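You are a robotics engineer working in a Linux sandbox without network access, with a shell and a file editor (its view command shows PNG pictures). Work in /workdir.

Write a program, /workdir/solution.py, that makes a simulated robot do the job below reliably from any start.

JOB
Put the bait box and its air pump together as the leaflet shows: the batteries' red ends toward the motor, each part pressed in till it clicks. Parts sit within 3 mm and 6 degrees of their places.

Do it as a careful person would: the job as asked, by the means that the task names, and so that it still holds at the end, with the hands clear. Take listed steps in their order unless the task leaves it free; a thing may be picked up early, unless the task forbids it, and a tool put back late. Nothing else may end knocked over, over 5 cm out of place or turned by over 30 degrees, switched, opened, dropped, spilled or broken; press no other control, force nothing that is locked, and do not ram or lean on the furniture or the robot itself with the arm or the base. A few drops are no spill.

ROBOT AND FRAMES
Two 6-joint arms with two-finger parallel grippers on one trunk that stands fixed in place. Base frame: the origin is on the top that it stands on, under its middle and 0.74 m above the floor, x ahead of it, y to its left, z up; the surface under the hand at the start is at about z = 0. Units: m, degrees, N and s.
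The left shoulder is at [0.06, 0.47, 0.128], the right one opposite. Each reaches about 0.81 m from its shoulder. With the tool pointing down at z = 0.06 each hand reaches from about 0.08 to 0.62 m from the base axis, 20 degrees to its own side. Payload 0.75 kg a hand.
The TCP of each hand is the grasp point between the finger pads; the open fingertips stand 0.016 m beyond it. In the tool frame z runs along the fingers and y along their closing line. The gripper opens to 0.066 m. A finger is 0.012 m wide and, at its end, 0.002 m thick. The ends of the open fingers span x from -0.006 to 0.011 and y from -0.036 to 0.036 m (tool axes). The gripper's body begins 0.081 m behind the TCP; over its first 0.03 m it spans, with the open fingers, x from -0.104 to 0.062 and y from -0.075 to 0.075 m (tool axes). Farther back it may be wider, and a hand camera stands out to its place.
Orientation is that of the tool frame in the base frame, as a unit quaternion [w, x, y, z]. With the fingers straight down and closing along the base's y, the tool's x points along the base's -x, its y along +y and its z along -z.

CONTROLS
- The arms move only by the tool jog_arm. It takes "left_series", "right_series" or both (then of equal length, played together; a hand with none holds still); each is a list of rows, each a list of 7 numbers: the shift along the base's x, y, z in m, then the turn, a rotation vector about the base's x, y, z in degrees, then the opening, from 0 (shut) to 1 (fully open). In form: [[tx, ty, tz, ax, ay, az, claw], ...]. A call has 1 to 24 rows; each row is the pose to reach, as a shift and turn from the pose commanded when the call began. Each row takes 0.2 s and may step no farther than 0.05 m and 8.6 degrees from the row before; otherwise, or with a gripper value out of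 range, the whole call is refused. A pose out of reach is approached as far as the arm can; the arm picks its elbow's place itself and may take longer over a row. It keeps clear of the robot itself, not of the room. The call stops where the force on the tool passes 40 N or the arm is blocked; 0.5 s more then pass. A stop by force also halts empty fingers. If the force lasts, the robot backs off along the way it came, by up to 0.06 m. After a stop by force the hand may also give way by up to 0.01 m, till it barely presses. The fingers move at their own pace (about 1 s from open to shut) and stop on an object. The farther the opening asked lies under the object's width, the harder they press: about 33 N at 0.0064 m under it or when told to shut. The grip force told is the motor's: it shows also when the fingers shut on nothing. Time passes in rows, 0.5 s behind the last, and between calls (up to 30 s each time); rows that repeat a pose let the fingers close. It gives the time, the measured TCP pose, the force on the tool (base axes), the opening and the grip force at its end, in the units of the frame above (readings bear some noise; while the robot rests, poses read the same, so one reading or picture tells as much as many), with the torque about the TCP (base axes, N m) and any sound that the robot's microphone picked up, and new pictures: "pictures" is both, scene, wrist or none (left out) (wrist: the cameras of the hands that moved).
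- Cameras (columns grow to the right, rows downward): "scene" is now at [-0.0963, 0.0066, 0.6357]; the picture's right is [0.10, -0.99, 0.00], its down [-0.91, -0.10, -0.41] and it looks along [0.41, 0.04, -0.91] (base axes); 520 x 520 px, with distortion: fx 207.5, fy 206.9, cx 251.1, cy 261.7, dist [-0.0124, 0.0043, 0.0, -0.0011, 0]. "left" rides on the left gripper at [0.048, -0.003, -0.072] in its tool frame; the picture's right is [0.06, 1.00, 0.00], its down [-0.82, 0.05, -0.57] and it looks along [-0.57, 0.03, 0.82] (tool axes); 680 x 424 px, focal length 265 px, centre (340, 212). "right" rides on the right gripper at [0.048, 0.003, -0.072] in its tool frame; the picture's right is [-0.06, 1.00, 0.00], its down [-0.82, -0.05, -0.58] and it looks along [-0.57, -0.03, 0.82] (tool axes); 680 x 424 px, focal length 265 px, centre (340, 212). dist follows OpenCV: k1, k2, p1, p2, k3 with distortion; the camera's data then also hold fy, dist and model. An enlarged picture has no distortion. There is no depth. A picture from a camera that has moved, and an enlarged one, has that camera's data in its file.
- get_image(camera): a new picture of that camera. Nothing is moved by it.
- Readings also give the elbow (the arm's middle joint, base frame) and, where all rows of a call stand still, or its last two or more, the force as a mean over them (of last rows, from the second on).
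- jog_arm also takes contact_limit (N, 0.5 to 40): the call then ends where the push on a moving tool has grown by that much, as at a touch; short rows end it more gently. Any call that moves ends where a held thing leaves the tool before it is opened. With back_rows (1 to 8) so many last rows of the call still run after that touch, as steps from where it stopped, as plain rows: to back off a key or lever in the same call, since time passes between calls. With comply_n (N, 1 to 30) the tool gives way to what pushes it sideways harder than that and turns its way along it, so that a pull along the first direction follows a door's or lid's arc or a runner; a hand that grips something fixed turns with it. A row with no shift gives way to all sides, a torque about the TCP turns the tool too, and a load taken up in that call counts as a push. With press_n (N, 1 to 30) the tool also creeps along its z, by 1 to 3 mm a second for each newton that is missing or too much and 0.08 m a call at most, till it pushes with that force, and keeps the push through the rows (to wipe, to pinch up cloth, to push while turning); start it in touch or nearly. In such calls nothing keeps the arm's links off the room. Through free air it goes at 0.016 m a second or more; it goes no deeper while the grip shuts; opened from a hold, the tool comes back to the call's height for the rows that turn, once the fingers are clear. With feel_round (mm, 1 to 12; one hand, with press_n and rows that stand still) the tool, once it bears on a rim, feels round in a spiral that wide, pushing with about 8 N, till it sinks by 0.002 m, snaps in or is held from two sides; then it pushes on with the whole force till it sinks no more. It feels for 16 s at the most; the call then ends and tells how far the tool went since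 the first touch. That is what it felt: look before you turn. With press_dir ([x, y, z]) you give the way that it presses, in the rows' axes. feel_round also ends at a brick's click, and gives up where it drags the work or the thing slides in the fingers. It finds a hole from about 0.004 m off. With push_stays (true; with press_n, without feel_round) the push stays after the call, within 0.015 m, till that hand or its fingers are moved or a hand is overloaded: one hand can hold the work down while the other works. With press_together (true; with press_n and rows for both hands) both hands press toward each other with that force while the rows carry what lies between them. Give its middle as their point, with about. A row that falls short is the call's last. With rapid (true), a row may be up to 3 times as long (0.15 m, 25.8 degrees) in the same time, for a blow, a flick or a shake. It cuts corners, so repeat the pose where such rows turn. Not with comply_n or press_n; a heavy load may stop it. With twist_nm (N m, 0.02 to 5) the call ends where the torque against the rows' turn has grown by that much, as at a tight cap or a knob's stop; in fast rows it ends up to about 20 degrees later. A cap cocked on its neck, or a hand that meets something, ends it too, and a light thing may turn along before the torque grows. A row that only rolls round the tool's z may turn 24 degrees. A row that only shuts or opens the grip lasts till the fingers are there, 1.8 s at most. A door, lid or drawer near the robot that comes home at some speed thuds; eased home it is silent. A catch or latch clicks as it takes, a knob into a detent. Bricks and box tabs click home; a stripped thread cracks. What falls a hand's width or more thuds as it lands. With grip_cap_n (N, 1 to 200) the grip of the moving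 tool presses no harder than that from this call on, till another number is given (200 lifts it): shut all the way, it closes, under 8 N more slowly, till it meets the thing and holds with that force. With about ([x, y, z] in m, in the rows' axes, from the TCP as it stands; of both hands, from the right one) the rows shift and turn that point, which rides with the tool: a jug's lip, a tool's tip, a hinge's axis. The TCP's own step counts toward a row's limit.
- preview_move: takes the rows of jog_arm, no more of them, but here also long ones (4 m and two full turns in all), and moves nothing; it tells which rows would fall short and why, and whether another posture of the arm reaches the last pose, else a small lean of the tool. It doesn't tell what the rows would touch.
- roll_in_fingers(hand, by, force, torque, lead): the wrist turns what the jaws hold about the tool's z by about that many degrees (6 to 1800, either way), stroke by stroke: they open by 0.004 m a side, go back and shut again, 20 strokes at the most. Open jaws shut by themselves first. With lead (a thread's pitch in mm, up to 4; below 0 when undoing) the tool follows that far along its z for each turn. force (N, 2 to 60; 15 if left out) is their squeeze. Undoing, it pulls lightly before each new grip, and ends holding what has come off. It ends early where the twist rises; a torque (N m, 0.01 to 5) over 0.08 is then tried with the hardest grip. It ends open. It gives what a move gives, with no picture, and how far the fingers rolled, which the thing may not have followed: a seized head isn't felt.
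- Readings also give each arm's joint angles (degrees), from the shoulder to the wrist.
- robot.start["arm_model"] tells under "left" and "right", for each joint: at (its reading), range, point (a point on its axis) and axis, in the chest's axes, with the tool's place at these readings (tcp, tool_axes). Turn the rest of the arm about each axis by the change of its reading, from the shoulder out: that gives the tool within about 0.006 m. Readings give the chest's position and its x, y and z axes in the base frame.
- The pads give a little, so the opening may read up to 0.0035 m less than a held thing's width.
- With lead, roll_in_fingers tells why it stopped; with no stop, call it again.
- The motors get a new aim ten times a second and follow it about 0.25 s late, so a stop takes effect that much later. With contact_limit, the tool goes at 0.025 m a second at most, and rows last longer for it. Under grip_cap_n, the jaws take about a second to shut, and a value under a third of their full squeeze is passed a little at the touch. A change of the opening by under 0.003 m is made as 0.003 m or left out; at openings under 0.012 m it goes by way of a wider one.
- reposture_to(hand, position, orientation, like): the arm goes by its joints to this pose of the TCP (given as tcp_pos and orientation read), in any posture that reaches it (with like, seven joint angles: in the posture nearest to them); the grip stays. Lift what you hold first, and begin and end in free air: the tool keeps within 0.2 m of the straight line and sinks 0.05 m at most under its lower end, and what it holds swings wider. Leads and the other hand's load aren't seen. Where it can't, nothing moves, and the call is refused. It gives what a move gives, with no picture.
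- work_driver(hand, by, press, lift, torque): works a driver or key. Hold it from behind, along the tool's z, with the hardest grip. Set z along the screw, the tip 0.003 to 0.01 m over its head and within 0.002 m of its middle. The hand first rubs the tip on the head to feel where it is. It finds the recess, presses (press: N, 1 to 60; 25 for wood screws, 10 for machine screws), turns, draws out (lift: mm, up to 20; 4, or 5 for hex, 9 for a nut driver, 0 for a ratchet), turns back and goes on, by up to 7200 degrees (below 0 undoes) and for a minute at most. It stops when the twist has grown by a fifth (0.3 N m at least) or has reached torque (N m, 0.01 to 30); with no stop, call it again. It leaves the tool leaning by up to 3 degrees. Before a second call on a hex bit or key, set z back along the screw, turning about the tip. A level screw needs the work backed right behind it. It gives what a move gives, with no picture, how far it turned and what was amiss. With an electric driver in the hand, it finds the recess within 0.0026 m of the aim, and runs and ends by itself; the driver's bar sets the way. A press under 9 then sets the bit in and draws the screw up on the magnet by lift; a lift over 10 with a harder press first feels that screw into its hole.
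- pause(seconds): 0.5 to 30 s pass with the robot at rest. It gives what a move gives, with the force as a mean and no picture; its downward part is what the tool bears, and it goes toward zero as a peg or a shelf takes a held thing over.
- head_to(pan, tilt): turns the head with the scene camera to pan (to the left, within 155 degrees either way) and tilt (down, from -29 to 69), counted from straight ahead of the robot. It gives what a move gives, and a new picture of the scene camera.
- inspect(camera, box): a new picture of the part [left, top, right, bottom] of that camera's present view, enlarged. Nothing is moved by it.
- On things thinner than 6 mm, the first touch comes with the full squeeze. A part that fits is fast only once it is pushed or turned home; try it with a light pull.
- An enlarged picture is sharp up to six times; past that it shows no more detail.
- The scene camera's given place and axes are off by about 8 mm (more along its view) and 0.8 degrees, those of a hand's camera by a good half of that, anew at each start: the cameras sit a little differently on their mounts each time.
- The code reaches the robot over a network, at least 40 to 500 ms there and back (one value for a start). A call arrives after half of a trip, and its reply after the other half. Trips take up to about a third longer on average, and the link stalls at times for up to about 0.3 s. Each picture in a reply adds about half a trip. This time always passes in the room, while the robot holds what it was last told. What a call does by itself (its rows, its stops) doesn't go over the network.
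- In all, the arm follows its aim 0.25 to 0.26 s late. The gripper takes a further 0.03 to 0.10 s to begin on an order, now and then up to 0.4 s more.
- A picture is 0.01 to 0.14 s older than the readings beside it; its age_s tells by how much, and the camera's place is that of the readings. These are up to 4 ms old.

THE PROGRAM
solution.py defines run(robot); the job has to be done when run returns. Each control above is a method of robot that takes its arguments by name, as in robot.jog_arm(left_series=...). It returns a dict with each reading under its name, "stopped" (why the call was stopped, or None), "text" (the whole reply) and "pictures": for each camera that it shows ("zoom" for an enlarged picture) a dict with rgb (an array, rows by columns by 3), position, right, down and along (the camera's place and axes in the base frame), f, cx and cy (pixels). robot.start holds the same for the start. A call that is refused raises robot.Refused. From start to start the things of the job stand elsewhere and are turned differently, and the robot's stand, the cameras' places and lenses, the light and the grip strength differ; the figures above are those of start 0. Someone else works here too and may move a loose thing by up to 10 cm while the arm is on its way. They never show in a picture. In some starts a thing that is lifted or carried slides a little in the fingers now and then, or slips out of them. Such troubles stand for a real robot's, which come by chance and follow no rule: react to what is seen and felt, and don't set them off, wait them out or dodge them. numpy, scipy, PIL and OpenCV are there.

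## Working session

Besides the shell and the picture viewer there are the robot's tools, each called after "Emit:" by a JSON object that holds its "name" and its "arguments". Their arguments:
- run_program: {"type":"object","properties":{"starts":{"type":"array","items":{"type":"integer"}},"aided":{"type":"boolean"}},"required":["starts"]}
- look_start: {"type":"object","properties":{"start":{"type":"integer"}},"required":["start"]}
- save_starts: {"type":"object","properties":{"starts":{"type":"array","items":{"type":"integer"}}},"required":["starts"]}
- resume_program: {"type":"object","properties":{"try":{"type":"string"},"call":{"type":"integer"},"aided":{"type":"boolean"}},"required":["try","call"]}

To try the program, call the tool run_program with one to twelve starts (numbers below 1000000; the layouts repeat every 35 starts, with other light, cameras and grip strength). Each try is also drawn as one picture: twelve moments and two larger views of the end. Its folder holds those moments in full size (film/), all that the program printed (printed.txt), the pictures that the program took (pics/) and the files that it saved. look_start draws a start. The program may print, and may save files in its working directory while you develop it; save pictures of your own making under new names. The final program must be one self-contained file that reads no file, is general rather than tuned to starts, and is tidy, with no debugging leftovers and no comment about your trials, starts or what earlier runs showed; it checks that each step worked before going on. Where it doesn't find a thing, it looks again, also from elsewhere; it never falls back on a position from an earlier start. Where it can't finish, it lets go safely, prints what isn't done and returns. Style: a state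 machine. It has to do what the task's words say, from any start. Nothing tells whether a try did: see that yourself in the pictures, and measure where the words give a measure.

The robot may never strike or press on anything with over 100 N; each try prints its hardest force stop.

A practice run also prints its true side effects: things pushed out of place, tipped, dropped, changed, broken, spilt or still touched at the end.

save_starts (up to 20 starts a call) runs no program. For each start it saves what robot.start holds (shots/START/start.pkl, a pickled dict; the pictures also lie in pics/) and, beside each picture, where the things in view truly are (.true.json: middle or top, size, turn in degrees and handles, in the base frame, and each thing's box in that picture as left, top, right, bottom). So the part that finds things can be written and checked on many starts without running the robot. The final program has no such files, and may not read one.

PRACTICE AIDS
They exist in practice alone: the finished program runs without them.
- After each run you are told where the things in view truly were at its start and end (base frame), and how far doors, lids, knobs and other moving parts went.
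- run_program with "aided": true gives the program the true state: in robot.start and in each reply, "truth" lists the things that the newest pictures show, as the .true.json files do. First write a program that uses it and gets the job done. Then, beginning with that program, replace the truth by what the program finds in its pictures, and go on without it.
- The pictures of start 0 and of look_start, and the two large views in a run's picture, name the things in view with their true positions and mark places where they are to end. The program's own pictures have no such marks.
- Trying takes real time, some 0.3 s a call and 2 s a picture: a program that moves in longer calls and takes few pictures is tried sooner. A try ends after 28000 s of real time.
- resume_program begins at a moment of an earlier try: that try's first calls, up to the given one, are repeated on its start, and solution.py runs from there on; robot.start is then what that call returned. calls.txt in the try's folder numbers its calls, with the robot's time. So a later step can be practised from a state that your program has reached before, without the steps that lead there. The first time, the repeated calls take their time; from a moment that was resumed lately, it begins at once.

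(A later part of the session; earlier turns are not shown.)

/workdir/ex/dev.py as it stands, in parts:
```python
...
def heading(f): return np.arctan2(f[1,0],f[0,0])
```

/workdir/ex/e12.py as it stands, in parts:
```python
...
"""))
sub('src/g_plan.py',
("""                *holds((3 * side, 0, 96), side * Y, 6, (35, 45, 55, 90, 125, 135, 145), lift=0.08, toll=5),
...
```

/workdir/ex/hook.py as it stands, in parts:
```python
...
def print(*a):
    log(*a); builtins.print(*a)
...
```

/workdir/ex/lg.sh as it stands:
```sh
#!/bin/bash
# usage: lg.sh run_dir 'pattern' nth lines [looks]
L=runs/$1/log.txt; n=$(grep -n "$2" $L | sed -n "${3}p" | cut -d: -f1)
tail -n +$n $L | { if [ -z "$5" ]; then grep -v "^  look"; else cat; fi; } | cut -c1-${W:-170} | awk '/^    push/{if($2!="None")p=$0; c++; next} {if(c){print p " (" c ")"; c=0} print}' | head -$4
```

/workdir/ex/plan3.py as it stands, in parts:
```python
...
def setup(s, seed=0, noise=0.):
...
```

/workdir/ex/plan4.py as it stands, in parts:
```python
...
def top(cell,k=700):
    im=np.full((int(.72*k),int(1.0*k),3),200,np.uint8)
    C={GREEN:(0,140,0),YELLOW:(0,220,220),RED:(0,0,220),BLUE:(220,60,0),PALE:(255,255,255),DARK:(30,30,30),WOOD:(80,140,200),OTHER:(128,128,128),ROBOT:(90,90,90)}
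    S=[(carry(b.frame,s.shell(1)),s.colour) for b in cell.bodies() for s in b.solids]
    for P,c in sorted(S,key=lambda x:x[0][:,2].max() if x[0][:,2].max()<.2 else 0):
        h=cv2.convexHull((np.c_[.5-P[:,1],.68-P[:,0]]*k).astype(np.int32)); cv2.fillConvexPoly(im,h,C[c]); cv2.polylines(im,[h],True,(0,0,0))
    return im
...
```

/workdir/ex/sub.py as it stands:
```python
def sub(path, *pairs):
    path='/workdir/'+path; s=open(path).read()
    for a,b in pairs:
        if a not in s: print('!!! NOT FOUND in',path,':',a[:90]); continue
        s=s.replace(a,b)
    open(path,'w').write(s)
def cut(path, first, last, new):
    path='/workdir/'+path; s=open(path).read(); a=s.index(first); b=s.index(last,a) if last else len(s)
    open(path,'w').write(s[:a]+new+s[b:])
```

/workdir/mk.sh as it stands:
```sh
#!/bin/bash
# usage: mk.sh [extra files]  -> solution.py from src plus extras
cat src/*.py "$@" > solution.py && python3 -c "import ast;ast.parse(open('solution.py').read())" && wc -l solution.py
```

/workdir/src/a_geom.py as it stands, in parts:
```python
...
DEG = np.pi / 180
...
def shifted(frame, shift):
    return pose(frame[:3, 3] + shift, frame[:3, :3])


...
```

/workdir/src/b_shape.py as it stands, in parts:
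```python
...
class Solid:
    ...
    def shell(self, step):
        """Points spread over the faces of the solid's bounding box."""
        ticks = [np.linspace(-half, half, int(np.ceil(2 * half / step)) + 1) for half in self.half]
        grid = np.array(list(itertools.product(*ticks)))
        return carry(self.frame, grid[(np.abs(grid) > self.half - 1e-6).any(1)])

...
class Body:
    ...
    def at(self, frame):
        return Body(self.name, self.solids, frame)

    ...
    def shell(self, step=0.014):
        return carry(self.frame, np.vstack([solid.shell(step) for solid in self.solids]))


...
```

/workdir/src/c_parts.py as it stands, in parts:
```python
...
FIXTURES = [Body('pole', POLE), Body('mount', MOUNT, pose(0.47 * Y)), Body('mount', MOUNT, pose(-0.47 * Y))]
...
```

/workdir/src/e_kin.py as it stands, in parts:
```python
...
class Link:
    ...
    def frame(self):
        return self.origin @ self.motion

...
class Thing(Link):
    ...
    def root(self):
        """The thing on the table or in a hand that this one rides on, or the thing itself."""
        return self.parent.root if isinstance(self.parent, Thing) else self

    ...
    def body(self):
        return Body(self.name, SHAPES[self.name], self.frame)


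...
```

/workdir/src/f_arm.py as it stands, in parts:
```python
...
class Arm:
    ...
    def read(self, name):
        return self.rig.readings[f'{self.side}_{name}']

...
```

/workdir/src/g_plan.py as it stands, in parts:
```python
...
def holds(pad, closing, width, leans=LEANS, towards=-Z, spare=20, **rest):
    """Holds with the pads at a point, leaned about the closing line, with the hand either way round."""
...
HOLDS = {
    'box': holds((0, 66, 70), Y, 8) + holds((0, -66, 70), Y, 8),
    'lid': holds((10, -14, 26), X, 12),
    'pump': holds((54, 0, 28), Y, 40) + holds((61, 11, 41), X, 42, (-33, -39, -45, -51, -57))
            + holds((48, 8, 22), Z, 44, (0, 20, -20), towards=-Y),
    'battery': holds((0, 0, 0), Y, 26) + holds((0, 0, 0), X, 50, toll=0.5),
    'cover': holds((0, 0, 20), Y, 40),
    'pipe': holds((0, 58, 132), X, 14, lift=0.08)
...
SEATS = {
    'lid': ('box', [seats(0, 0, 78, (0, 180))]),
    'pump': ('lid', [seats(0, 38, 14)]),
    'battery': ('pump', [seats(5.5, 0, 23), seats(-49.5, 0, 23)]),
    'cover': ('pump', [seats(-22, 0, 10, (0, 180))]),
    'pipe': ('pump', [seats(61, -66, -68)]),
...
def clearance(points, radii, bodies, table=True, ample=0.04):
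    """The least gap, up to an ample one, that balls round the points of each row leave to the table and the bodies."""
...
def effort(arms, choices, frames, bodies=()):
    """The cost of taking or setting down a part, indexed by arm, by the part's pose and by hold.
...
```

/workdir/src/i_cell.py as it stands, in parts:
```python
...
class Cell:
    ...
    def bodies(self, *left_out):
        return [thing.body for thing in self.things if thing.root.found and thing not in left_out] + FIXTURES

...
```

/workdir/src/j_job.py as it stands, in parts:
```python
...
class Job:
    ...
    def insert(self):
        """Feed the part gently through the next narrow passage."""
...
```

```bash
cd /workdir && W=230 ex/lg.sh 030_start156 '== TAKE pipe' 1 210 | grep -v "^    push" | cut -c1-230
```

```text
== TAKE pipe right call 539 t 593 
  hold 3 from [ 338 -373    7]/[  -2    2 -108] to [ 342 -143   25]/[   0    0 -107] seat
  settle 1 [-4.9  0.9 11.1 -0.1  0.2  0.1] -> [0.6 0.9 1.4 0.  0.1 0.2]
  settle 5 [-3.5  2.2 20.9  0.   0.1  0.2] -> [ 0.6 -0.6  1.1  0.  -0.1 -0.1]
== CARRY pipe right call 557 t 612 
  misfit [-2.   0.3 93.2] [ 0.5 -0.1 -0.3] in hand [-0.1  3.4  1.4 -2.3 -0.3  0.5] w 0.0129
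== INSERT pipe right call 561 t 616 
  settle 2 [ 1.4  2.  10.3 -0.2 -0.5 -0.3] -> [ 0.  -0.6 -1.  -0.1  0.2  0.2]
  misfit [ 1.1 -0.6 82. ] [-0.3 -0.2  0.3] in hand [-0.1  3.6  1.3 -2.2 -0.3  0.4] w 0.0129
  settle 5 [-0.4 -0.6  7.  -0.1  0.4  0.3] -> [ 0.2  0.2 -1.2 -0.1  0.1 -0.2]
  misfit [ 1.4  1.4 54.3] [-4.6 -0.3  0.4] in hand [-0.1  2.3  3.2  2.6 -0.3  0.2] w 0.0129
== INSERT pipe right call 583 t 639 dodge [-0.08 -0.27  0.02]
  settle 4 [ 1.1 -3.   1.7  1.2  4.5  0.4] -> [ 0.6  0.1  0.6 -0.1  0.2  0.3]
  misfit [-0.1 -1.9 83.5] [ 5.9 -0.3  0.4] in hand [-0.   4.5  2.5 -3.5 -0.1  0.2] w 0.0129
  settle 5 [-1.4  0.9  9.4 -2.  -5.5  0.4] -> [ 0.1  0.3 -1.2  0.1  0.3 -0. ]
  misfit [ 3.7  7.2 58.6] [-4.1  0.4 -1.4] in hand [-0.1  4.1  1.7  1.2 -0.3  0.3] w 0.0129
== INSERT pipe right call 607 t 659 dodge [-0.08 -0.27  0.02]
  settle 6 [ 6.4 -6.  34.   1.6  3.8 -1.5] -> [ 0.1 -0.9 -1.1  0.1 -0.1 -0. ]
  refit pipe True [-35.   11.1  27.9   4.9  16.4  -0.5]
  misfit [ 1.2  0.8 29.7] [-16.9  -0.1  -0.7] in hand [-0.6  4.3 -2.7 18.2 -0.   1. ] w 0.0129
  TROUBLE the box is not where it was
== RECOVER pipe right call 617 t 668 
== CARRY pipe right call 618 t 674 
  refit pipe True [-6.4  1.8 -0.4  0.1  0.8 -0.2]
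  misfit [-17.2  41.6  95.9] [-0.8 -0.3  8.7] in hand [-0.9 10.1 -2.6 19.1  0.2  1.3] w 0.0129
== SEARCH pipe right call 624 t 676 
  locate box False 0.0s
  locate box [347 -86   1]/[ 0  0 64] 0.7s
  TRUTH bait box [349 -80  43] y64 t0; bait box lid [349 -80  97] y-115 t0; air pump [383 -97 120] y-115 t0; battery [404 -52 115] y-115 t1; battery [ 381 -102  115] y-115 t9; battery cover [392 -77 119] y65 t0; air pipe [ 241 -46
== CARRY pipe right call 629 t 684 
  misfit [ 3.3  4.5 89.9] [-4.5 -0.  -1.1] in hand [-2.9  5.3 -3.  24.1 -0.6  2.6] w 0.0129
== INSERT pipe right call 633 t 690 dodge [-0.08 -0.27  0.02]
  settle 2 [ 2.9 -5.   6.2  2.   4.1 -1.1] -> [ 0.2 -0.2 -0.3 -0.1 -0.2 -0.1]
  misfit [ 0.4 -3.9 85.7] [ 0.7 -0.1  0.7] in hand [-2.6  8.9 -6.  23.6 -0.8  1.8] w 0.0129
  settle 7 [-3.1  1.4 10.9 -0.4 -0.6  0.7] -> [ 0.5 -0.   1.8  0.  -0.4 -0. ]
  misfit [-0.9 -1.3 72.8] [-0.1  0.4 -0.1] in hand [-2.6  9.1 -5.8 23.6 -0.6  1.6] w 0.0129
== INSERT pipe right call 654 t 711 dodge [-0.    0.17 -0.02]
  settle 3 [-0.5  1.9 -0.   0.5 -0.1 -0.3] -> [-0.4 -0.1 -0.8 -0.2  0.3  0. ]
  misfit [ 0.6 -0.7 80.7] [ 0.1 -0.2  0.2] in hand [-2.7  9.3 -5.7 23.3 -0.8  1.5] w 0.0129
  settle 1 [-0.8 -0.1  5.8 -0.3 -0.   0.2] -> [ 0.   0.3  0.6  0.2 -0.1  0.3]
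  misfit [ 3.2  0.3 56.6] [ 0.2  0.  -1.3] in hand [-2.8 10.8 -6.1 23.  -0.9  2.2] w 0.0129
== INSERT pipe right call 673 t 726 dodge [-0.    0.17 -0.02]
  settle 4 [-1.2 -3.2 32.6 -0.1 -0.2 -1.3] -> [-0.3  0.3 -0.3 -0.2  0.  -0.2]
  misfit [-0.  -1.3 24.4] [ 0.3 -0.1 -0.3] in hand [-2.9 11.5 -6.6 22.7 -0.8  2.3] w 0.0129
  settle 5 [-1.2  0.6  8.5 -0.2 -0.3 -0.3] -> [-0.3  0.3 -0.4 -0.2  0.2  0.4]
  misfit [ 0.2 -0.5  7.2] [ 2.   0.2 -0.1] in hand [-3.1 12.7 -7.2 21.1 -0.8  2.5] w 0.0129
== INSERT pipe right call 694 t 746 dodge [-0.    0.17 -0.02]
== PUSH pipe right call 694 t 746 
  misfit [-3.6  1.3  2.1] [-0.9 -0.3  2.5] in hand [ 0.1  9.5 -2.2 22.2 -0.6 -0.3] w 0.0129
== INSERT pipe right call 712 t 764 dodge [-0.04  0.18  0.1 ]
  settle 2 [ 2.6  2.3 -0.2  0.1  1.   2.2] -> [-0.5  0.3  0.4  0.2 -0.  -0. ]
  misfit [-0.2  2.6 17.5] [-1.7  0.2  0.1] in hand [ 0.1  6.5 -1.4 23.8 -0.5 -0.4] w 0.0129
  settle 2 [ 2.3 -0.9  1.2  0.9  1.5  0. ] -> [-0.3 -0.3 -1.1 -0.2 -0.  -0. ]
  misfit [-0.1  0.8 10.7] [0.4 0.2 0.1] in hand [ 0.1  6.  -0.9 23.6 -0.3 -0.3] w 0.0129
== INSERT pipe right call 727 t 777 dodge [ 0.47 -0.32 -0.01]
  settle 2 [ 1.7  0.1  0.  -0.  -0.   0. ] -> [-0.6 -0.2  0.8  0.3  0.1 -0. ]
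  misfit [ 1.  -0.2 20.1] [-0.2  0.2 -0.1] in hand [ 0.1  5.4 -0.8 23.6 -0.3 -0.2] w 0.0129
  settle 1 [-0.1 -0.6  4.1  0.3  0.1 -0.1] -> [-0.4 -0.2  1.5 -0.1 -0.3  0.2]
  misfit [-0.7  0.2 10.4] [-0.5  0.5 -0.1] in hand [ 0.1  4.5 -0.4 24.2 -0.1 -0.1] w 0.0129
== INSERT pipe right call 742 t 791 dodge [ 0.79 -0.42 -0.06]
  settle 2 [ 1.2  1.4 -0.1  0.3  0.3 -0.1] -> [ 0.   0.5  0.2 -0.1 -0.1  0.2]
  misfit [ 0.4  0.3 17.4] [-0.6 -0.1  0. ] in hand [ 0.   3.6  0.  25.  -0.1 -0. ] w 0.0129
  settle 7 [0.9 0.  1.3 0.2 0.6 0.1] -> [-1.3  0.4 -0.1  0.   0.  -0. ]
  misfit [-0.4  1.7  9.3] [0.7 0.2 0.2] in hand [-0.   2.7  0.3 24.9  0.1  0.2] w 0.0129
== INSERT pipe right call 764 t 812 dodge [ 1.03 -0.42 -0.01]
  settle 1 [ 2.6  0.4  0.1 -0.2 -0.7 -0.1] -> [ 0.2 -0.3  1.9  0.2 -0.1  0.3]
  misfit [ 1.3  0.6 20.8] [0.  0.2 0.2] in hand [-0.1  1.9  0.4 24.9  0.1  0.2] w 0.0129
  settle 7 [ 0.9 -0.7  4.8  0.2 -0.1  0.2] -> [-0.2  0.5  0.8  0.3 -0.2  0.1]
  misfit [1.2 0.1 9.1] [-0.6 -0.  -0.3] in hand [-0.1  1.2  0.8 25.7  0.2  0.2] w 0.0129
  TROUBLE the pipe caught on an edge
== RECOVER pipe right call 784 t 828 
== CARRY pipe right call 785 t 832 
  misfit [-0.1 -1.  96.1] [ 4.7  0.5 -0. ] in hand [-0.   1.3 -0.9 21.1 -0.7  0.2] w 0.0129
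== INSERT pipe right call 789 t 834 dodge [ 0.36 -1.23 -0.01]
  settle 1 [ 0.8  0.4 13.5 -1.6 -4.5  0. ] -> [-0.6 -0.4  1.1  0.  -0.3  0.1]
  misfit [ 1.4 -4.4 85. ] [0.6 0.1 0.2] in hand [ 0.1  3.1 -2.2 20.6 -0.6 -0. ] w 0.0129
  settle 7 [-3.   0.5 10.1 -0.2 -0.6  0.2] -> [ 0.5  0.4  0.4  0.  -0.1  0.2]
  misfit [ 2.3  1.9 61.1] [-1.9  0.2 -0.8] in hand [ 0.3  5.2 -3.8 22.6 -0.8  0.1] w 0.0129
  TROUBLE the pipe caught on an edge
== RECOVER pipe right call 813 t 855 
== CARRY pipe right call 814 t 858 
  misfit [-1.  -3.6 93.6] [2.5 0.3 0.8] in hand [ 0.3  6.9 -3.3 20.3 -0.9 -0.1] w 0.0129
== INSERT pipe right call 818 t 860 dodge [ 0.55 -1.24 -0.07]
  settle 2 [-1.   2.6 11.1 -0.8 -2.4  0.9] -> [-0.5 -0.  -1.6  0.2  0.   0.1]
  misfit [ 0.8 -3.1 82.8] [-0.1  0.3  0.3] in hand [ 0.5  8.2 -4.5 20.3 -1.  -0.4] w 0.0129
  settle 5 [-1.5  0.7  7.7  0.3 -0.   0.4] -> [-0.3 -0.1 -0.3  0.1  0.1 -0. ]
  misfit [ 1.  -2.7 68.4] [-0.  -0.   0.4] in hand [ 0.7  8.7 -5.  20.1 -1.2 -0.7] w 0.0129
  TROUBLE the pipe caught on an edge
== RECOVER pipe right call 837 t 876 
== CARRY pipe right call 838 t 879 
  misfit [ 1.6  0.3 95.6] [-1.1 -0.2  0. ] in hand [ 0.6  7.2 -5.6 21.6 -1.1 -0.6] w 0.0129
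== INSERT pipe right call 842 t 880 dodge [ 0.63 -1.03  0.03]
  settle 2 [ 1.  -1.4 12.4  0.3  1.1  0. ] -> [-0.6 -0.5 -0.8 -0.4  0.1 -0. ]
  misfit [ 1.7 -1.9 82. ] [ 0.  -0.4 -0.1] in hand [ 0.8  7.4 -5.5 21.6 -1.  -0.6] w 0.0129
  settle 5 [-1.  -0.6  7.  -0.4  0.1 -0.1] -> [-0.   0.2  0.2 -0.2  0.1  0.3]
  misfit [ 1.8  0.9 60.8] [-0.8  0.1  0.1] in hand [ 0.8  8.2 -4.7 22.3 -1.2 -0.8] w 0.0129
  TROUBLE the pipe caught on an edge
== RECOVER pipe right call 864 t 900 
== SET_DOWN pipe right call 864 t 900 
  refit pipe False [0. 0. 0. 0. 0. 0.]
  TRUTH bait box [349 -81  43] y65 t0; bait box lid [349 -81  97] y-115 t0; air pump [383 -97 120] y-115 t0; battery [404 -52 115] y-115 t1; battery [ 381 -102  115] y-114 t10; battery cover [393 -77 119] y65 t0; air pipe [ 514 -1
== CHOOSE pipe right call 875 t 912 
== SEARCH pipe right call 875 t 912 
  locate pipe False 0.1s
  locate pipe False 0.4s
  locate pipe False 0.1s
  locate pipe False 0.2s
  locate pipe False 0.1s
  locate pipe False 0.1s
  locate pipe False 0.2s
  locate pipe False 1.3s
  locate pipe False 1.2s
  locate pipe False 0.1s
  locate pipe False 0.2s
  locate pipe False 0.6s
  locate pipe False 0.6s
  locate pipe False 1.6s
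  locate pipe False 0.6s
  locate pipe False 0.8s
  TRUTH bait box [349 -81  43] y65 t0; bait box lid [349 -81  97] y-115 t0; air pump [383 -97 120] y-115 t0; battery [404 -52 115] y-115 t1; battery [ 381 -102  115] y-114 t10; battery cover [393 -77 119] y65 t0; air pipe [ 514 -1
== CHOOSE pipe right call 923 t 976 
== TAKE pipe right call 923 t 976 
  hold 23 from [ 568 -194   97]/[  12 -131    4] to [ 200 -275    8]/[  0 -90   0] table
  settle 1 [-1.7 -0.9 14.9  0.1  0.2 -0.1] -> [-1.  -0.2 -0.2  0.1  0.1  0.1]
  settle 5 [-3.4 -0.9 19.7  0.1  0.1  0.1] -> [ 0.3 -0.5 -1.3 -0.1 -0.1 -0.1]
== CARRY pipe right call 941 t 1001 
== SET_DOWN pipe right call 943 t 1007 
  settle 3 [ 2.5  0.9 98.6 -0.4  0.5 -0.7] -> [ 0.3  1.4  0.8 -0.1 -0.1 -0.3]
  TRUTH bait box [349 -81  43] y65 t0; bait box lid [349 -81  97] y-115 t0; air pump [383 -97 120] y-115 t0; battery [404 -52 115] y-115 t1; battery [ 381 -102  115] y-114 t10; battery cover [393 -77 119] y65 t0; air pipe [ 135 -2
== CHOOSE pipe right call 961 t 1024 
== TAKE pipe right call 961 t 1024 
  hold 16 from [ 200 -275    8]/[  0 -90   0] to [ 295 -130   24]/[   0    0 -116] seat
  TROUBLE the right arm would fall short
== RECOVER pipe right call 962 t 1024 
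== CHOOSE pipe right call 964 t 1032 
== TAKE pipe right call 964 t 1032 
  hold 40 from [ 200 -275    8]/[  0 -90   0] to [ 189 -260    8]/[-24 -88 -24] table
  settle 1 [-2.3 -0.6 12.5 -0.1  0.1 -0.3] -> [ 1.1 -0.7 -1.  -0.4  0.   0.1]
  settle 3 [ 1.2 -0.7 19.  -0.4  0.   0.1] -> [ 0.  -0.5 -1.  -0.   0.1  0.3]
== CARRY pipe right call 980 t 1053 
== SET_DOWN pipe right call 982 t 1056 
  settle 2 [-1.2 -0.9 50.7 -0.5 -1.1  0.3] -> [ 1.1 -1.   0.9  0.   0.   0. ]
  TRUTH bait box [349 -81  43] y65 t0; bait box lid [349 -81  97] y-115 t0; air pump [383 -97 120] y-115 t0; battery [404 -52 115] y-115 t1; battery [ 381 -102  115] y-114 t10; battery cover [393 -77 119] y65 t0; air pipe [ 150 -1
== CHOOSE pipe right call 998 t 1070 
== TAKE pipe right call 998 t 1070 
  hold 16 from [ 191 -257    6]/[-23 -87 -23] to [ 295 -130   24]/[   0    0 -116] seat
  settle 1 [-9.4  5.7 12.5 -0.  -0.2  0.3] -> [0.5 0.6 0.2 0.2 0.3 0.1]
  settle 3 [-11.7   7.4  14.5   0.2   0.3   0.1] -> [-0.9  0.3 -0.5  0.1 -0.1  0. ]
== CARRY pipe right call 1015 t 1094 
== SET_DOWN pipe right call 1017 t 1096 
  settle 2 [-1.8  0.3 88.5  0.7  2.1 -0. ] -> [ 0.2  0.2 -0.2 -0.1  0.2  0. ]
  TRUTH bait box [349 -81  43] y65 t0; bait box lid [349 -81  97] y-115 t0; air pump [383 -97 120] y-115 t0; battery [404 -52 115] y-115 t1; battery [ 381 -102  115] y-114 t10; battery cover [393 -77 119] y65 t0; air pipe [ 199 -1
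== CHOOSE pipe right call 1033 t 1111 
== TAKE pipe right call 1033 t 1111 
  hold 16 from [ 240 -260    7]/[-23 -87 -23] to [ 295 -130   24]/[   0    0 -116] seat
  settle 1 [-7.6  5.1 10.6 -0.2 -0.1 -0.3] -> [ 0.4  0.1 -0.  -0.3  0.1  0. ]
  settle 2 [-11.7   7.1  14.3  -0.3   0.1   0. ] -> [ 0.7 -0.6 -0.4  0.  -0.   0.2]
== CARRY pipe right call 1048 t 1130 
  misfit [-4.5  0.7 90. ] [ 0.1 -5.3 -0.7] in hand [ 2.7 -0.2 -1.4 -0.1  4.9 -0.1] w 0.0051
== INSERT pipe right call 1053 t 1137 
  settle 2 [ 1.3  1.   8.3 -4.8  2.2 -0.7] -> [-0.4  0.3  0.1  0.4  0.2 -0.2]
  refit pipe True [-0.7  1.1 -1.8  0.4  0.4  4.6]
  misfit [-2.6 -0.6 83.4] [-0.4  0.4  3.4] in hand [ 2.4 -1.  -1.5  0.1  4.9 -3.7] w 0.0051
  settle 3 [ 0.  -0.4  8.7  0.5  0.2  3.4] -> [ 0.1  0.4 -0.5  0.   0.2 -0.4]
  misfit [-2.8 -4.4 57.9] [0.1 0.5 0.6] in hand [ 2.4 -0.9 -1.1  0.2  5.  -3.5] w 0.0051
== INSERT pipe right call 1072 t 1156 
  settle 1 [-2.5  4.1 33.6  0.4 -0.4  0.6] -> [ 0.2  1.  -1.1 -0.2  0.4  0.2]
  refit pipe True [ 2.8 -1.2 -6.8 -0.2 -0.3 -2.8]
  misfit [ 1.4  0.2 18.6] [ 0.2 -0.4 -2.7] in hand [ 2.6 -0.7  3.3 -0.5  5.1 -0.6] w 0.0051
  settle 1 [ 0.2  1.   2.5 -0.4  0.  -2.7] -> [ 0.1 -0.3  0.4 -0.1 -0.3  0.2]
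  misfit [0.6 0.5 0.8] [-0.6 -0.1  0.7] in hand [ 2.8 -0.9  3.1 -0.2  4.8 -2. ] w 0.0051
== INSERT pipe right call 1086 t 1169 
== PUSH pipe right call 1086 t 1169 
  misfit [0.4 0.6 0.7] [-0.6 -0.1  0.9] in hand [ 2.9 -0.9  3.2 -0.2  4.7 -2.1] w 0.0051
== CHECK pipe right call 1092 t 1178 
  checked False False [ 0.3 -2.4 -0.5] [ 6.4 -0.3  2.6]
  TRUTH bait box [349 -81  43] y65 t0; bait box lid [349 -81  97] y-115 t0; air pump [383 -97 120] y-115 t0; battery [404 -52 115] y-115 t1; battery [ 381 -102  115] y-114 t10; battery cover [393 -77 119] y65 t0; air pipe [ 332 -1
== CHOOSE pipe right call 1094 t 1178 
== TAKE pipe right call 1094 t 1178 
  hold 5 from [ 306 -139   18]/[   4   -7 -113] to [ 295 -130   24]/[   0    0 -116] seat
  settle 1 [ 3.1  0.2 12.7 -0.2  0.1 -0.1] -> [-0.7 -1.2  0.3  0.4  0.   0.2]
  settle 3 [ 2.1 -2.3 20.   0.4  0.   0.2] -> [ 0.6  0.7 -0.3 -0.2 -0.  -0.3]
== INSERT pipe right call 1108 t 1197 
  settle 3 [-2.5  0.8  0.9 -3.1 -5.4  2.5] -> [ 0.2 -0.2 -0.1 -0.1 -0.1 -0.3]
  misfit [-1.1  0.2 23.7] [ 0.7 -1.3 -0.3] in hand [ 0.4  1.  -0.4 -0.5  1.3 -0.3] w 0.0129
  settle 1 [ 0.7  0.8  7.8 -1.5 -0.1 -0.3] -> [ 0.3  0.3 -1.5 -0.3  0.3  0. ]
  misfit [0.3 1.1 1.7] [-2.9  0.1 -0.1] in hand [ 0.4  0.2  0.9  2.5  1.5 -0.3] w 0.0129
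== INSERT pipe right call 1122 t 1208 
== PUSH pipe right call 1122 t 1208 
```

```bash
cd /workdir && python3 - <<'E'
import sys; sys.path.insert(0,'ex')
from sub import sub
sub('src/g_plan.py', ("    'lid': holds((10, -14, 26), X, 12),", "    'lid': holds((10, -14, 26), X, 12) + holds((10, -19, 29), Y, 42, spare=16, toll=4),"),
 ("    'cover': holds((0, 0, 20), Y, 40),", "    'cover': [hold for x in (0, 35, -35) for hold in holds((x, 0, 20), Y, 40, toll=5 * bool(x))],"))
E
cat > ex/reach.py <<'E'
import sys; sys.argv=['x']; exec(open('/workdir/ex/plan4.py').read())
rs=np.random.default_rng(1); bad=Counter(); tot=Counter(); ims=[]
for s in range(25):
    job=setup(s); cell=job.cell; arms=job.rig.arms
    for p in cell.parts[1:]:
        if not p.found or p.name=='pipe': continue
        others=cell.bodies(p); fr=[]
        for k in range(60):
            a=rs.uniform(0,2*np.pi); r=rs.uniform(.05,.1)
            f=shifted(p.frame,np.array([r*np.cos(a),r*np.sin(a),0]))
            if clearance(p.body.at(f).shell()[None],0,others,table=False)[0]>0.005: fr.append(f)
        if not fr: continue
        free=effort(arms,HOLDS[p.name],fr).min((0,2))
        order=list(SEATS); rem=[t.body for t in cell.things if t is not p and t.root.found and (t.name not in order or order.index(t.name)>=order.index(p.name))]+FIXTURES
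        c=effort(arms,HOLDS[p.name],fr,rem).min((0,2))
        tot[p.name]+=len(fr); bad[p.name,'reach']+=np.isinf(free).sum(); bad[p.name,'all']+=np.isinf(c).sum()
        if np.isinf(c).any(): print(s,p.name,p.frame[:2,3],'yaw %d'%(heading(p.frame)/DEG),len(fr),'reach',np.isinf(free).sum(),'all',np.isinf(c).sum())
        if np.isinf(c).sum()>=2:
            im=top(cell,500)
            for f,x in zip(fr,c): cv2.circle(im,(int((.5-f[1,3])*500),int((.68-f[0,3])*500)),3,(0,0,255) if np.isinf(x) else (0,160,0),-1)
            cv2.putText(im,'%d %s'%(s,p.name),(5,340),0,.7,(0,0,0),2); ims.append(im)
for n in tot: print(n,tot[n],'reach %.3f all %.3f'%(bad[n,'reach']/tot[n],bad[n,'all']/tot[n]))
while len(ims)%3: ims.append(0*ims[0])
cv2.imwrite('v/a.png',np.vstack([np.hstack(ims[k:k+3]) for k in range(0,len(ims),3)]))
E
time python3 ex/reach.py
```

```text
1 battery [ 0.34 -0.12] yaw -77 31 reach 0 all 2
2 battery [ 0.46 -0.26] yaw -22 52 reach 0 all 1
3 battery [ 0.16 -0.02] yaw 73 50 reach 0 all 1
4 plug [0.6  0.27] yaw -170 48 reach 0 all 15
5 cover [0.57 0.29] yaw 36 59 reach 0 all 8
5 battery [ 0.47 -0.09] yaw -175 23 reach 0 all 12
7 battery [0.47 0.05] yaw 44 24 reach 0 all 2
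8 pump [ 0.21 -0.3 ] yaw 171 48 reach 0 all 2
8 battery [ 0.44 -0.07] yaw -156 50 reach 0 all 1
9 pump [ 0.23 -0.15] yaw -162 45 reach 0 all 1
9 cover [0.43 0.05] yaw 77 43 reach 0 all 1
9 battery [ 0.46 -0.08] yaw -51 29 reach 0 all 2
10 cover [0.51 0.27] yaw 175 40 reach 0 all 2
11 battery [ 0.13 -0.06] yaw -78 53 reach 0 all 1
14 battery [ 0.41 -0.23] yaw 65 44 reach 0 all 1
15 battery [ 0.56 -0.25] yaw 127 51 reach 0 all 8
16 cover [0.53 0.3 ] yaw 73 46 reach 4 all 4
17 pump [ 0.39 -0.14] yaw 126 47 reach 2 all 2
17 battery [ 0.32 -0.37] yaw 47 47 reach 0 all 1
18 battery [ 0.47 -0.03] yaw 132 27 reach 0 all 11
21 pump [ 0.1  -0.15] yaw 74 46 reach 0 all 1
23 pump [ 0.11 -0.24] yaw -180 57 reach 0 all 2
24 pump [ 0.11 -0.15] yaw 105 44 reach 0 all 1
24 battery [ 0.47 -0.04] yaw 150 39 reach 0 all 1
lid 820 reach 0.000 all 0.000
pump 1059 reach 0.002 all 0.008
cover 1061 reach 0.004 all 0.014
plug 1035 reach 0.000 all 0.014
battery 2056 reach 0.000 all 0.021
real	0m46.981s
user	1m2.010s
sys	0m7.311s
```

View /workdir/v/a.png

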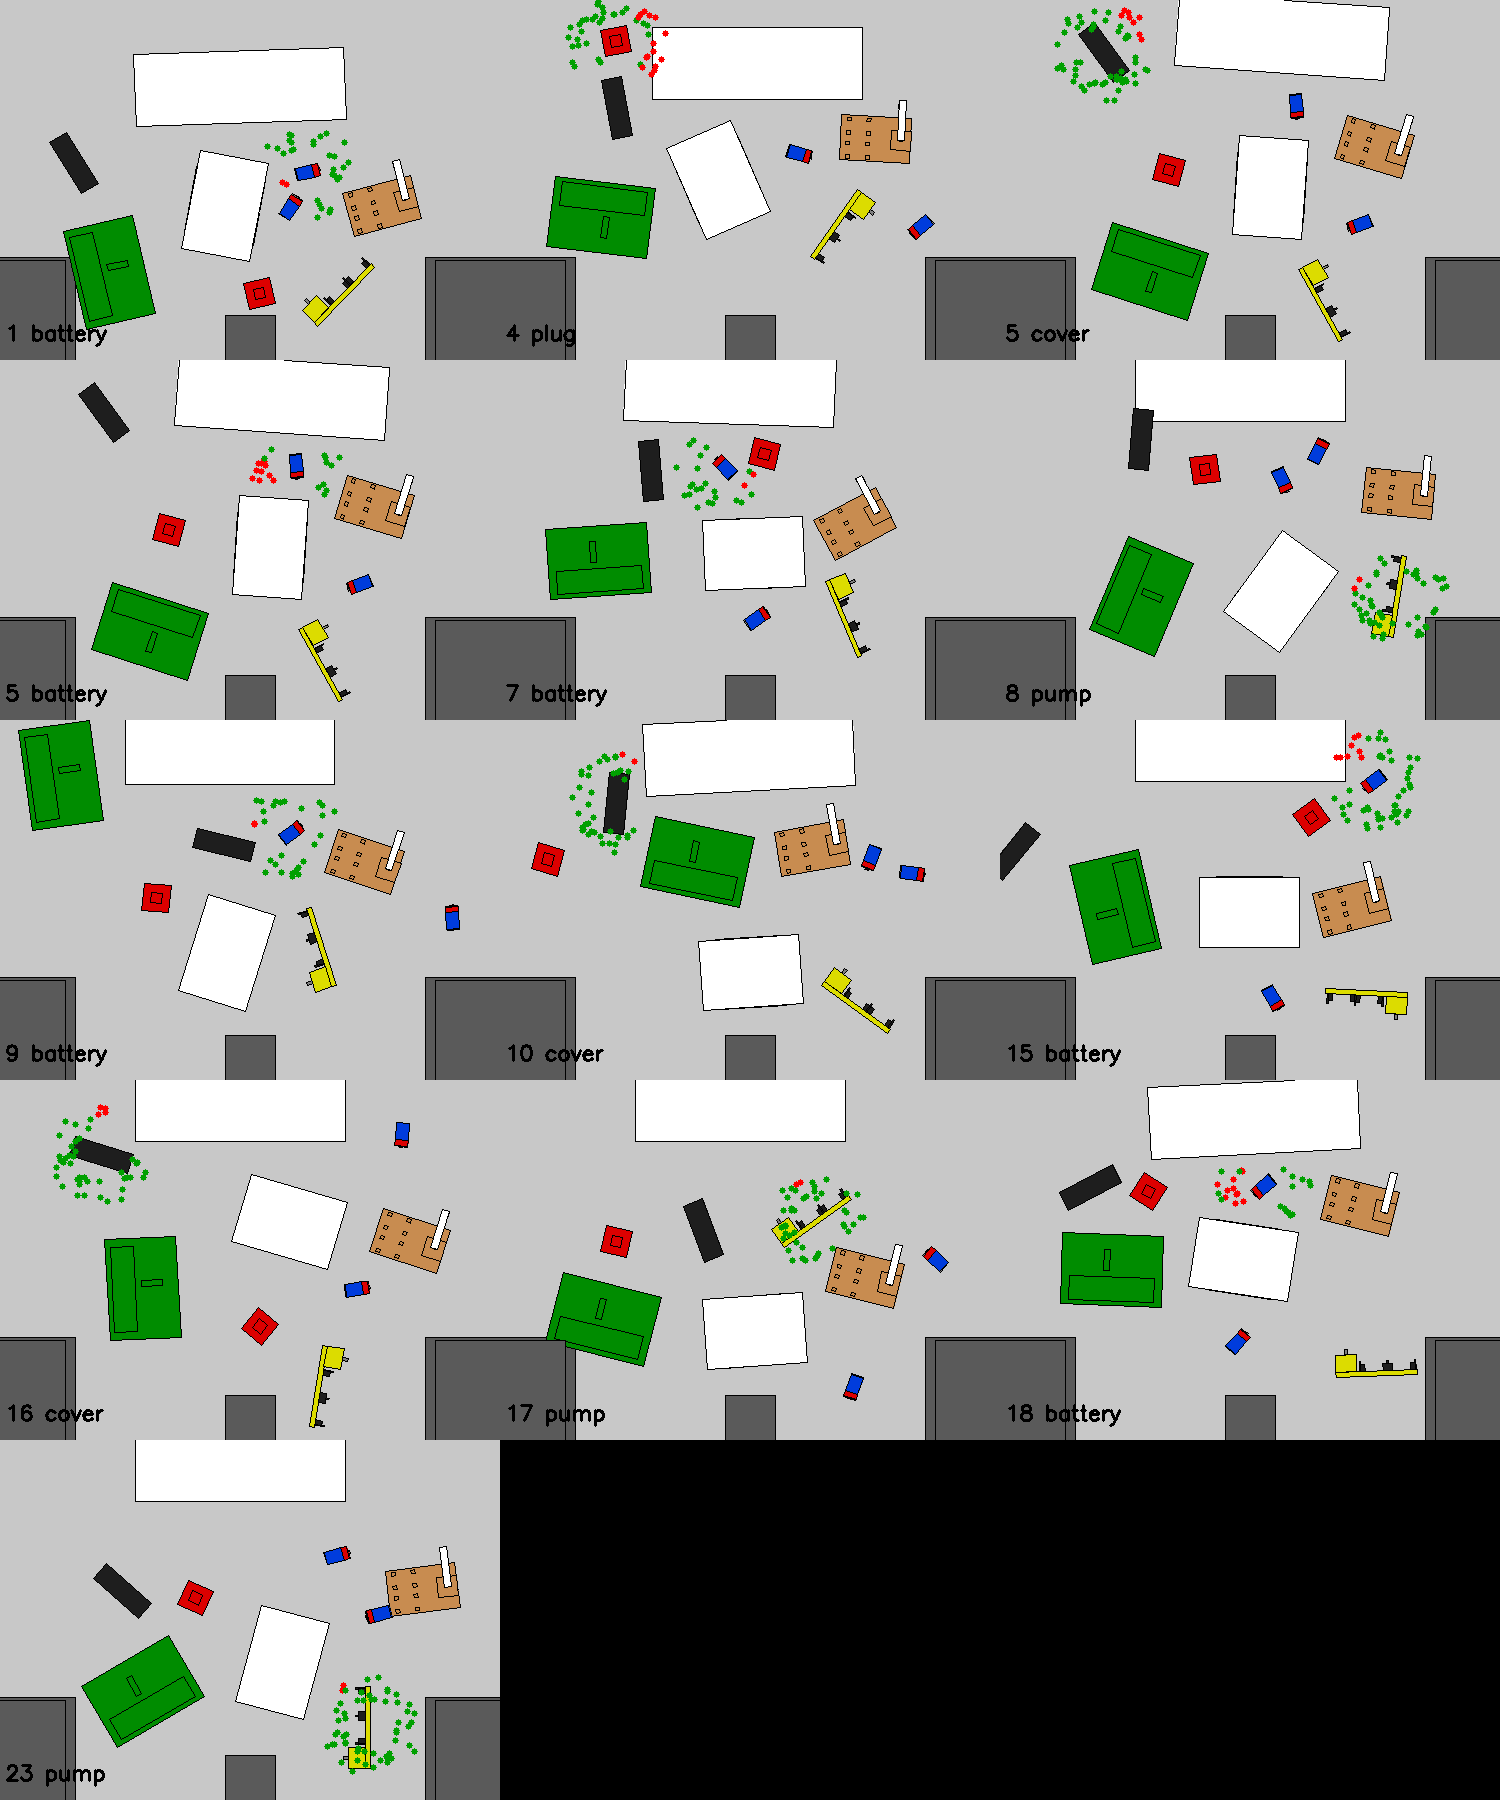

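```bash
cd /workdir && (for k in "0 1 2 3 4 5" "6 7 8 9 10 11" "12 13 14 15 16 17" "18 19 20 21 22 23 24"; do OMP_NUM_THREADS=1 python3 ex/plan3.py 0 $k > /tmp/p_${k%% *}.txt 2>&1 & done; wait; cat /tmp/p_0.txt /tmp/p_6.txt /tmp/p_12.txt /tmp/p_18.txt); ./mk.sh ex/hook.py; nproc
```

```text
 0 ok   lidL1:0 pumR15:5 batR0:1 batL2:4 covL5:2 pipR0:2 pluR14:1 lid(0.19,0.01,-178) 12s
 1 ok   lidL0:0 pumL21:5 batR0~1 batL3:2 batR17~2 batL4:2 covL0:1 pipR11:4 pluL0:1 lid(0.27,0.05,-11) 30s
 2 ok   lidL0:0 pumR18:4 batR7:4 batR5~1 batR3:2 covL2:1 pipR1:2 pluL1:1 lid(0.26,0.04,-123) 23s
 3 ok   boxL14~0(49,0) lidL1:0 pumR17:4 batR3:5 batL5:5 covL0:1 pipR5:4 pluL30:1 lid(0.15,0.10,-165) 38s
 4 ok   boxL1~0(125,51) lidL0:0 pumR24~0 pumR18:4 batR3:2 batR3:3 covL1:1 pipR1:1 pluL12:1 lid(0.20,0.02,-105) 16s
 5 ok   lidL2:1 pumR17:5 batR1:1 batR26~6 batR0:1 covL4~0 covR1:1 pipR0:1 pluL22:2 lid(0.30,-0.04,176) 13s
 6 ok   lidL2:1 pumR22~4 pumR2:0 batL5:2 batL4:3 covL5:2 pipR7:2 pluL0:1 lid(0.34,0.02,-95) 11s
 7 ok   lidL2:1 pumR21~4 pumR2:0 batL9:5 batL18~2 batL5:2 covL2:1 pipR3:1 pluR28:2 lid(0.29,-0.01,-88) 16s
 8 ok   lidL5:2 pumR24~0 pumL23:5 batR3:2 batR1:2 covL3:1 pipR3:1 pluL35:1 lid(0.22,-0.06,-36) 15s
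 9 ok   lidL1:0 pumR24~0 pumR18:5 batR0:2 batR0:3 covL2:2 pipR4:2 pluL0:1 lid(0.21,0.05,163) 13s
10 ok   lidL0:0 pumR19~4 pumR1:0 batR1:1 batR7:4 covL1:1 pipR6:2 pluL0:1 lid(0.17,-0.00,-86) 10s
11 ok   lidL0:0 pumR18~4 pumL0:0 batL0:2 batR0~1 batL1:1 covL0:1 pipR11:4 pluL1:1 lid(0.20,0.11,-17) 29s
12 ok   boxR15~0(22,21) lidL1:0 pumR17:4 batR0:1 batR14~2 batR2:2 covL0:2 pipR1:2 pluR35:2 lid(0.20,0.02,-165) 49s
13 ok   lidL1:0 pumR25~0 pumR17:5 batR0:1 batR0:4 covL7:3 pipR0:4 pluL21:1 lid(0.19,0.00,180) 27s
14 ok   lidL0:0 pumR25~0 pumL21:4 batL5:2 batR5~1 batL0:1 covL1:1 pipR11:4 pluL0:1 lid(0.20,0.10,-20) 22s
15 ok   lidL2:1 pumR17~6 pumR2:0 batR2:2 batR18~3 batL1:2 covL5:1 pipR3:2 pluR34:2 lid(0.30,0.00,-90) 13s
16 ok   lidL0~0 lidR6:2 pumR24~0 pumR19~4 pumR0:0 batR2:2 batR2:3 covL1~0 covR5:2 pipR2:1 pluR14:1 lid(0.40,-0.08,-106) 15s
17 ok   lidL0:1 pumR27~1 pumR18~4 pumR1:0 batR1:1 batR1~1 batR3:2 covL0:1 pipR1:1 pluL0:1 lid(0.18,-0.01,-86) 7s
18 ok   boxL15~0(59,-6) lidL2:1 pumR25~0 pumR15:5 batL5:2 batL7~3 batR3:2 covL5:2 pipR0:1 pluL0:1 lid(0.27,-0.03,-105) 40s
19 ok   boxL0~0(160,69) lidL2:0 pumR19:4 batR1:1 batR3:2 covL5:2 pipR3:1 pluL0:1 lid(0.22,-0.03,-120) 18s
20 ok   lidL4:0 pumR24~0 pumL21:5 batR5:3 batL15~2 batL1:1 covL0:1 pipR6:2 pluL54:1 lid(0.25,0.00,2) 25s
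21 ok   lidL5:1 pumR25~0 pumL21:4 batR0~1 batL1:1 batR5~1 batL5:2 covL4:1 pipR7:3 pluL45:1 lid(0.32,-0.00,-12) 43s
22 ok   boxL1~0(97,-33) lidL1:0 pumR25~0 pumL21:4 batL3:3 batL5:3 covL0:1 pipR6:2 pluL0:1 lid(0.15,0.10,-45) 8s
23 ok   lidL9:2 pumL21:5 batR1:1 batR1:1 covL5:2 pipR3:1 pluL5:1 lid(0.23,-0.07,-15) 4s
24 ok   lidL1:0 pumR25~0 pumR18:4 batR5~2 batR2:2 batR18~3 batR2:3 covL0:3 pipR1:2 pluL41:1 lid(0.27,0.04,-152) 11s
2260 solution.py
2
```

```bash
cd /workdir && cat > ex/force.py <<'E'

for _name in ('lid', 'cover'):
    for _k, _hold in enumerate(HOLDS[_name]): _hold.toll = 6 * (_k < 14)
E
./mk.sh ex/hook.py ex/force.py
```

```text
2263 solution.py
```

Emit:
{"name": "run_program", "arguments": {"starts": [149,158,159,160,162], "aided": true}}

```text
start 149: the program ran to its end; ended at 661 s after 517 calls; force stops 0; side effects: none; picture: runs/031_start149/film.png
truly, at the start (base frame, m): bait box middle [0.214, 0.046, 0.043], turned 163.0 degrees; bait box lid middle [0.569, 0.378, 0.019], turned 8.0 degrees; air pump middle [0.219, -0.122, 0.02], turned -163.0 degrees; battery middle [0.285, -0.405, 0.013], turned 4.0 degrees; battery middle [0.455, -0.084, 0.013], turned -52.0 degrees; battery cover middle [0.43, 0.052, 0.017], turned 77.0 degrees; air pipe middle [0.415, -0.288, 0.077], turned -108.0 degrees; hatch plug middle [0.324, 0.187, 0.015], turned 175.0 degrees; parts stand middle [0.396, -0.229, 0.025], turned -108.0 degrees; bait box leaflet middle [0.649, 0.04, 0.133], turned -90.0 degrees
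truly, at the end (base frame, m): bait box middle [0.215, 0.045, 0.043], turned 163.0 degrees; bait box lid middle [0.215, 0.045, 0.097], turned 163.0 degrees; air pump middle [0.203, 0.009, 0.12], turned 162.0 degrees; battery cover middle [0.224, 0.002, 0.119], turned 163.0 degrees; air pipe middle [0.156, 0.059, 0.094], turned 162.0 degrees; hatch plug middle [0.272, 0.054, 0.1], turned -172.0 degrees; parts stand middle [0.398, -0.23, 0.025], turned -107.0 degrees
All parts are clicked in.
| lid(l18) | pump(r24) set_down | pump(r18) !the right arm stopped in row 5 (right hand): the held thing left the t! recover search refit-x10 | pump(r1) | battery(r0)x2 | cover(l16) | pipe(r4) | plug(l20) finish calls 517

start 158: the program ran to its end; ended at 801 s after 631 calls; force stops 0; side effects: none; picture: runs/031_start158/film.png
truly, at the start (base frame, m): bait box middle [0.321, 0.012, 0.043], turned -99.0 degrees; bait box lid middle [0.3, 0.276, 0.019], turned 88.0 degrees; air pump middle [0.116, -0.253, 0.02], turned 92.0 degrees; battery middle [0.466, -0.027, 0.013], turned 132.0 degrees; battery middle [0.157, 0.023, 0.013], turned -42.0 degrees; battery cover middle [0.466, 0.319, 0.017], turned 117.0 degrees; air pipe middle [0.451, -0.278, 0.077], turned -104.0 degrees; hatch plug middle [0.457, 0.202, 0.015], turned 148.0 degrees; parts stand middle [0.429, -0.221, 0.025], turned -104.0 degrees
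truly, at the end (base frame, m): bait box middle [0.293, -0.02, 0.043], turned -89.0 degrees; bait box lid middle [0.293, -0.02, 0.097], turned -90.0 degrees; air pump middle [0.331, -0.02, 0.12], turned -90.0 degrees; battery cover middle [0.331, 0.002, 0.119], turned -90.0 degrees; air pipe middle [0.298, -0.081, 0.094], turned -90.0 degrees; hatch plug middle [0.267, 0.032, 0.1], turned -91.0 degrees; parts stand middle [0.43, -0.22, 0.025], turned -103.0 degrees
All parts are clicked in.
| box(r4) set_down | lid(l19) | pump(r21) set_down | pump(r0) | battery(l5) | battery(r18) !the right arm stopped in row 6 (right hand): the held thing left the t! recover search | battery(r5) set_down | battery(r2) | cover(l32) | pipe(r2) | plug(l40) finish calls 631

start 159: the program ran to its end; ended at 505 s after 508 calls; force stops 0; side effects: none; picture: runs/031_start159/film.png
truly, at the start (base frame, m): bait box middle [0.356, 0.068, 0.043], turned -9.0 degrees; bait box lid middle [0.084, 0.188, 0.019], turned -39.0 degrees; air pump middle [0.083, -0.264, 0.02], turned 41.0 degrees; battery middle [0.36, -0.36, 0.013], turned 165.0 degrees; battery middle [0.218, -0.241, 0.013], turned -155.0 degrees; battery cover middle [0.293, 0.431, 0.017], turned -122.0 degrees; air pipe middle [0.415, -0.223, 0.077], turned -62.0 degrees; hatch plug middle [0.421, 0.241, 0.015], turned -50.0 degrees; parts stand middle [0.36, -0.195, 0.025], turned -62.0 degrees; bait box leaflet middle [0.588, 0.053, 0.133], turned -90.0 degrees
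truly, at the end (base frame, m): bait box middle [0.222, -0.022, 0.043], turned 61.0 degrees; bait box lid middle [0.222, -0.022, 0.097], turned -120.0 degrees; air pump middle [0.255, -0.041, 0.12], turned -120.0 degrees; battery cover middle [0.266, -0.022, 0.119], turned -120.0 degrees; air pipe middle [0.196, -0.077, 0.094], turned -120.0 degrees; hatch plug middle [0.225, 0.036, 0.1], turned 100.0 degrees; parts stand middle [0.362, -0.195, 0.025], turned -61.0 degrees
All parts are clicked in.
| box(l1) set_down | lid(l18) | pump(r19) press | battery(r1) | battery(r3) | cover(l16) | pipe(r1) | plug(l30) finish calls 508

start 160: the program ran to its end; ended at 875 s after 620 calls; force stops 0; side effects: none; picture: runs/031_start160/film.png
truly, at the start (base frame, m): bait box middle [0.249, 0.003, 0.043], turned -178.0 degrees; bait box lid middle [0.069, 0.232, 0.019], turned 104.0 degrees; air pump middle [0.217, -0.326, 0.02], turned -1.0 degrees; battery middle [0.084, -0.012, 0.013], turned -112.0 degrees; battery middle [0.252, -0.434, 0.013], turned -156.0 degrees; battery cover middle [0.278, 0.163, 0.017], turned 68.0 degrees; air pipe middle [0.366, -0.257, 0.077], turned -117.0 degrees; hatch plug middle [0.426, 0.073, 0.015], turned -157.0 degrees; parts stand middle [0.357, -0.196, 0.025], turned -117.0 degrees
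truly, at the end (base frame, m): bait box middle [0.246, 0.003, 0.043], turned -178.0 degrees; bait box lid middle [0.246, 0.003, 0.097], turned 2.0 degrees; air pump middle [0.245, 0.041, 0.12], turned 2.0 degrees; battery cover middle [0.223, 0.04, 0.119], turned -178.0 degrees; air pipe middle [0.308, 0.01, 0.094], turned 3.0 degrees; hatch plug middle [0.195, -0.025, 0.1], turned -152.0 degrees; parts stand middle [0.357, -0.196, 0.025], turned -117.0 degrees
All parts are clicked in.
| lid(l19) | pump(r25) set_down | pump(l21) | battery(r5) | battery(l15) !the left arm fell short! recover | battery(l15) !the left arm fell short! recover | battery(r15) set_down refit+ | battery(r5) | cover(l14) catch14 | pipe(r6) | plug(l4) catch9 finish calls 620

start 162: the program ran to its end; ended at 694 s after 633 calls; force stops 0; side effects: none; picture: runs/031_start162/film.png
truly, at the start (base frame, m): bait box middle [0.247, 0.1, 0.043], turned 169.0 degrees; bait box lid middle [0.25, 0.326, 0.019], turned -61.0 degrees; air pump middle [0.125, -0.159, 0.02], turned 84.0 degrees; battery middle [0.23, -0.082, 0.013], turned 145.0 degrees; battery middle [0.313, -0.036, 0.013], turned 17.0 degrees; battery cover middle [0.449, 0.355, 0.017], turned -132.0 degrees; air pipe middle [0.399, -0.306, 0.077], turned -116.0 degrees; hatch plug middle [0.413, 0.12, 0.015], turned 23.0 degrees; parts stand middle [0.389, -0.246, 0.025], turned -116.0 degrees; bait box leaflet middle [0.584, 0.007, 0.133], turned -90.0 degrees
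truly, at the end (base frame, m): bait box middle [0.147, 0.097, 0.043], turned -46.0 degrees; bait box lid middle [0.147, 0.097, 0.097], turned -46.0 degrees; air pump middle [0.175, 0.123, 0.12], turned -46.0 degrees; battery cover middle [0.159, 0.139, 0.119], turned 134.0 degrees; air pipe middle [0.193, 0.056, 0.094], turned -46.0 degrees; hatch plug middle [0.092, 0.116, 0.1], turned 7.0 degrees; parts stand middle [0.386, -0.249, 0.025], turned -113.0 degrees
All parts are clicked in.
| box(l14) !the left arm stopped in row 5 (left hand): the held thing left the too! recover search | box(l15) set_down | lid(l14) | pump(r25) set_down | pump(l21) !the left arm stopped in row 4 (left hand): the held thing left the too! recover search refit-x16 | pump(l2) !the left arm would fall short! recover | pump(l3) press | battery(l5) | battery(l3) | cover(l29) press | pipe(r6) | plug(l40) finish calls 633
```

```bash
cd /workdir && for f in runs/02[3-9]*/log.txt runs/03*/log.txt; do tail -1 $f | grep -o "pipe(.*| plug" | sed "s|^|$(basename $(dirname $f)) |" | grep -E "catch|!|refit|press|search" | cut -c1-260; done; ls -d runs/02[3-9]* runs/03* | wc -l
```

```text
023_start71 pipe(r11) refit-x2 !the pipe is not seen in the hand! recover refit+ refit-x2 !the pipe is not seen in the hand! recover !there is no place to lay the pipe down! recover !there is no place to lay the pipe down! recover !there is no place to lay the
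023_start75 pipe(r0) catch8 | plug
023_start76 pipe(r7) catch76 | plug
023_start77 pipe(r3) | plug(r48) !the fingers missed the plug! recover search | plug
023_start80 pipe(r6) | plug(l50) refit-x2 !the plug has moved! recover search | plug
023_start81 pipe(r11) refit-x2 | plug
024_start82 pipe(r1) catch73 | plug
024_start86 pipe(r1) catch56 catch63 | plug
024_start87 pipe(r1) refit-x3 catch8 | plug
024_start92 pipe(r8) refit-x2 search refit-x28 | pipe(r16) refit-x3 set_down refit-x3 search | pipe(l19) | pipe(l1) | plug
025_start92 pipe(r6) !the right arm would fall short! recover | plug
030_start153 pipe(r3) catch9 | plug
030_start155 pipe(r3) catch9 | plug
030_start156 pipe(r3) catch54 refit+ !the box is not where it was! recover refit+ search catch73 catch2 catch11 catch10 catch9x2 !the pipe caught on an edge! recover catch61 !the pipe caught on an edge! recover catch68 !the pipe caught on an edge! recover catc
86
```

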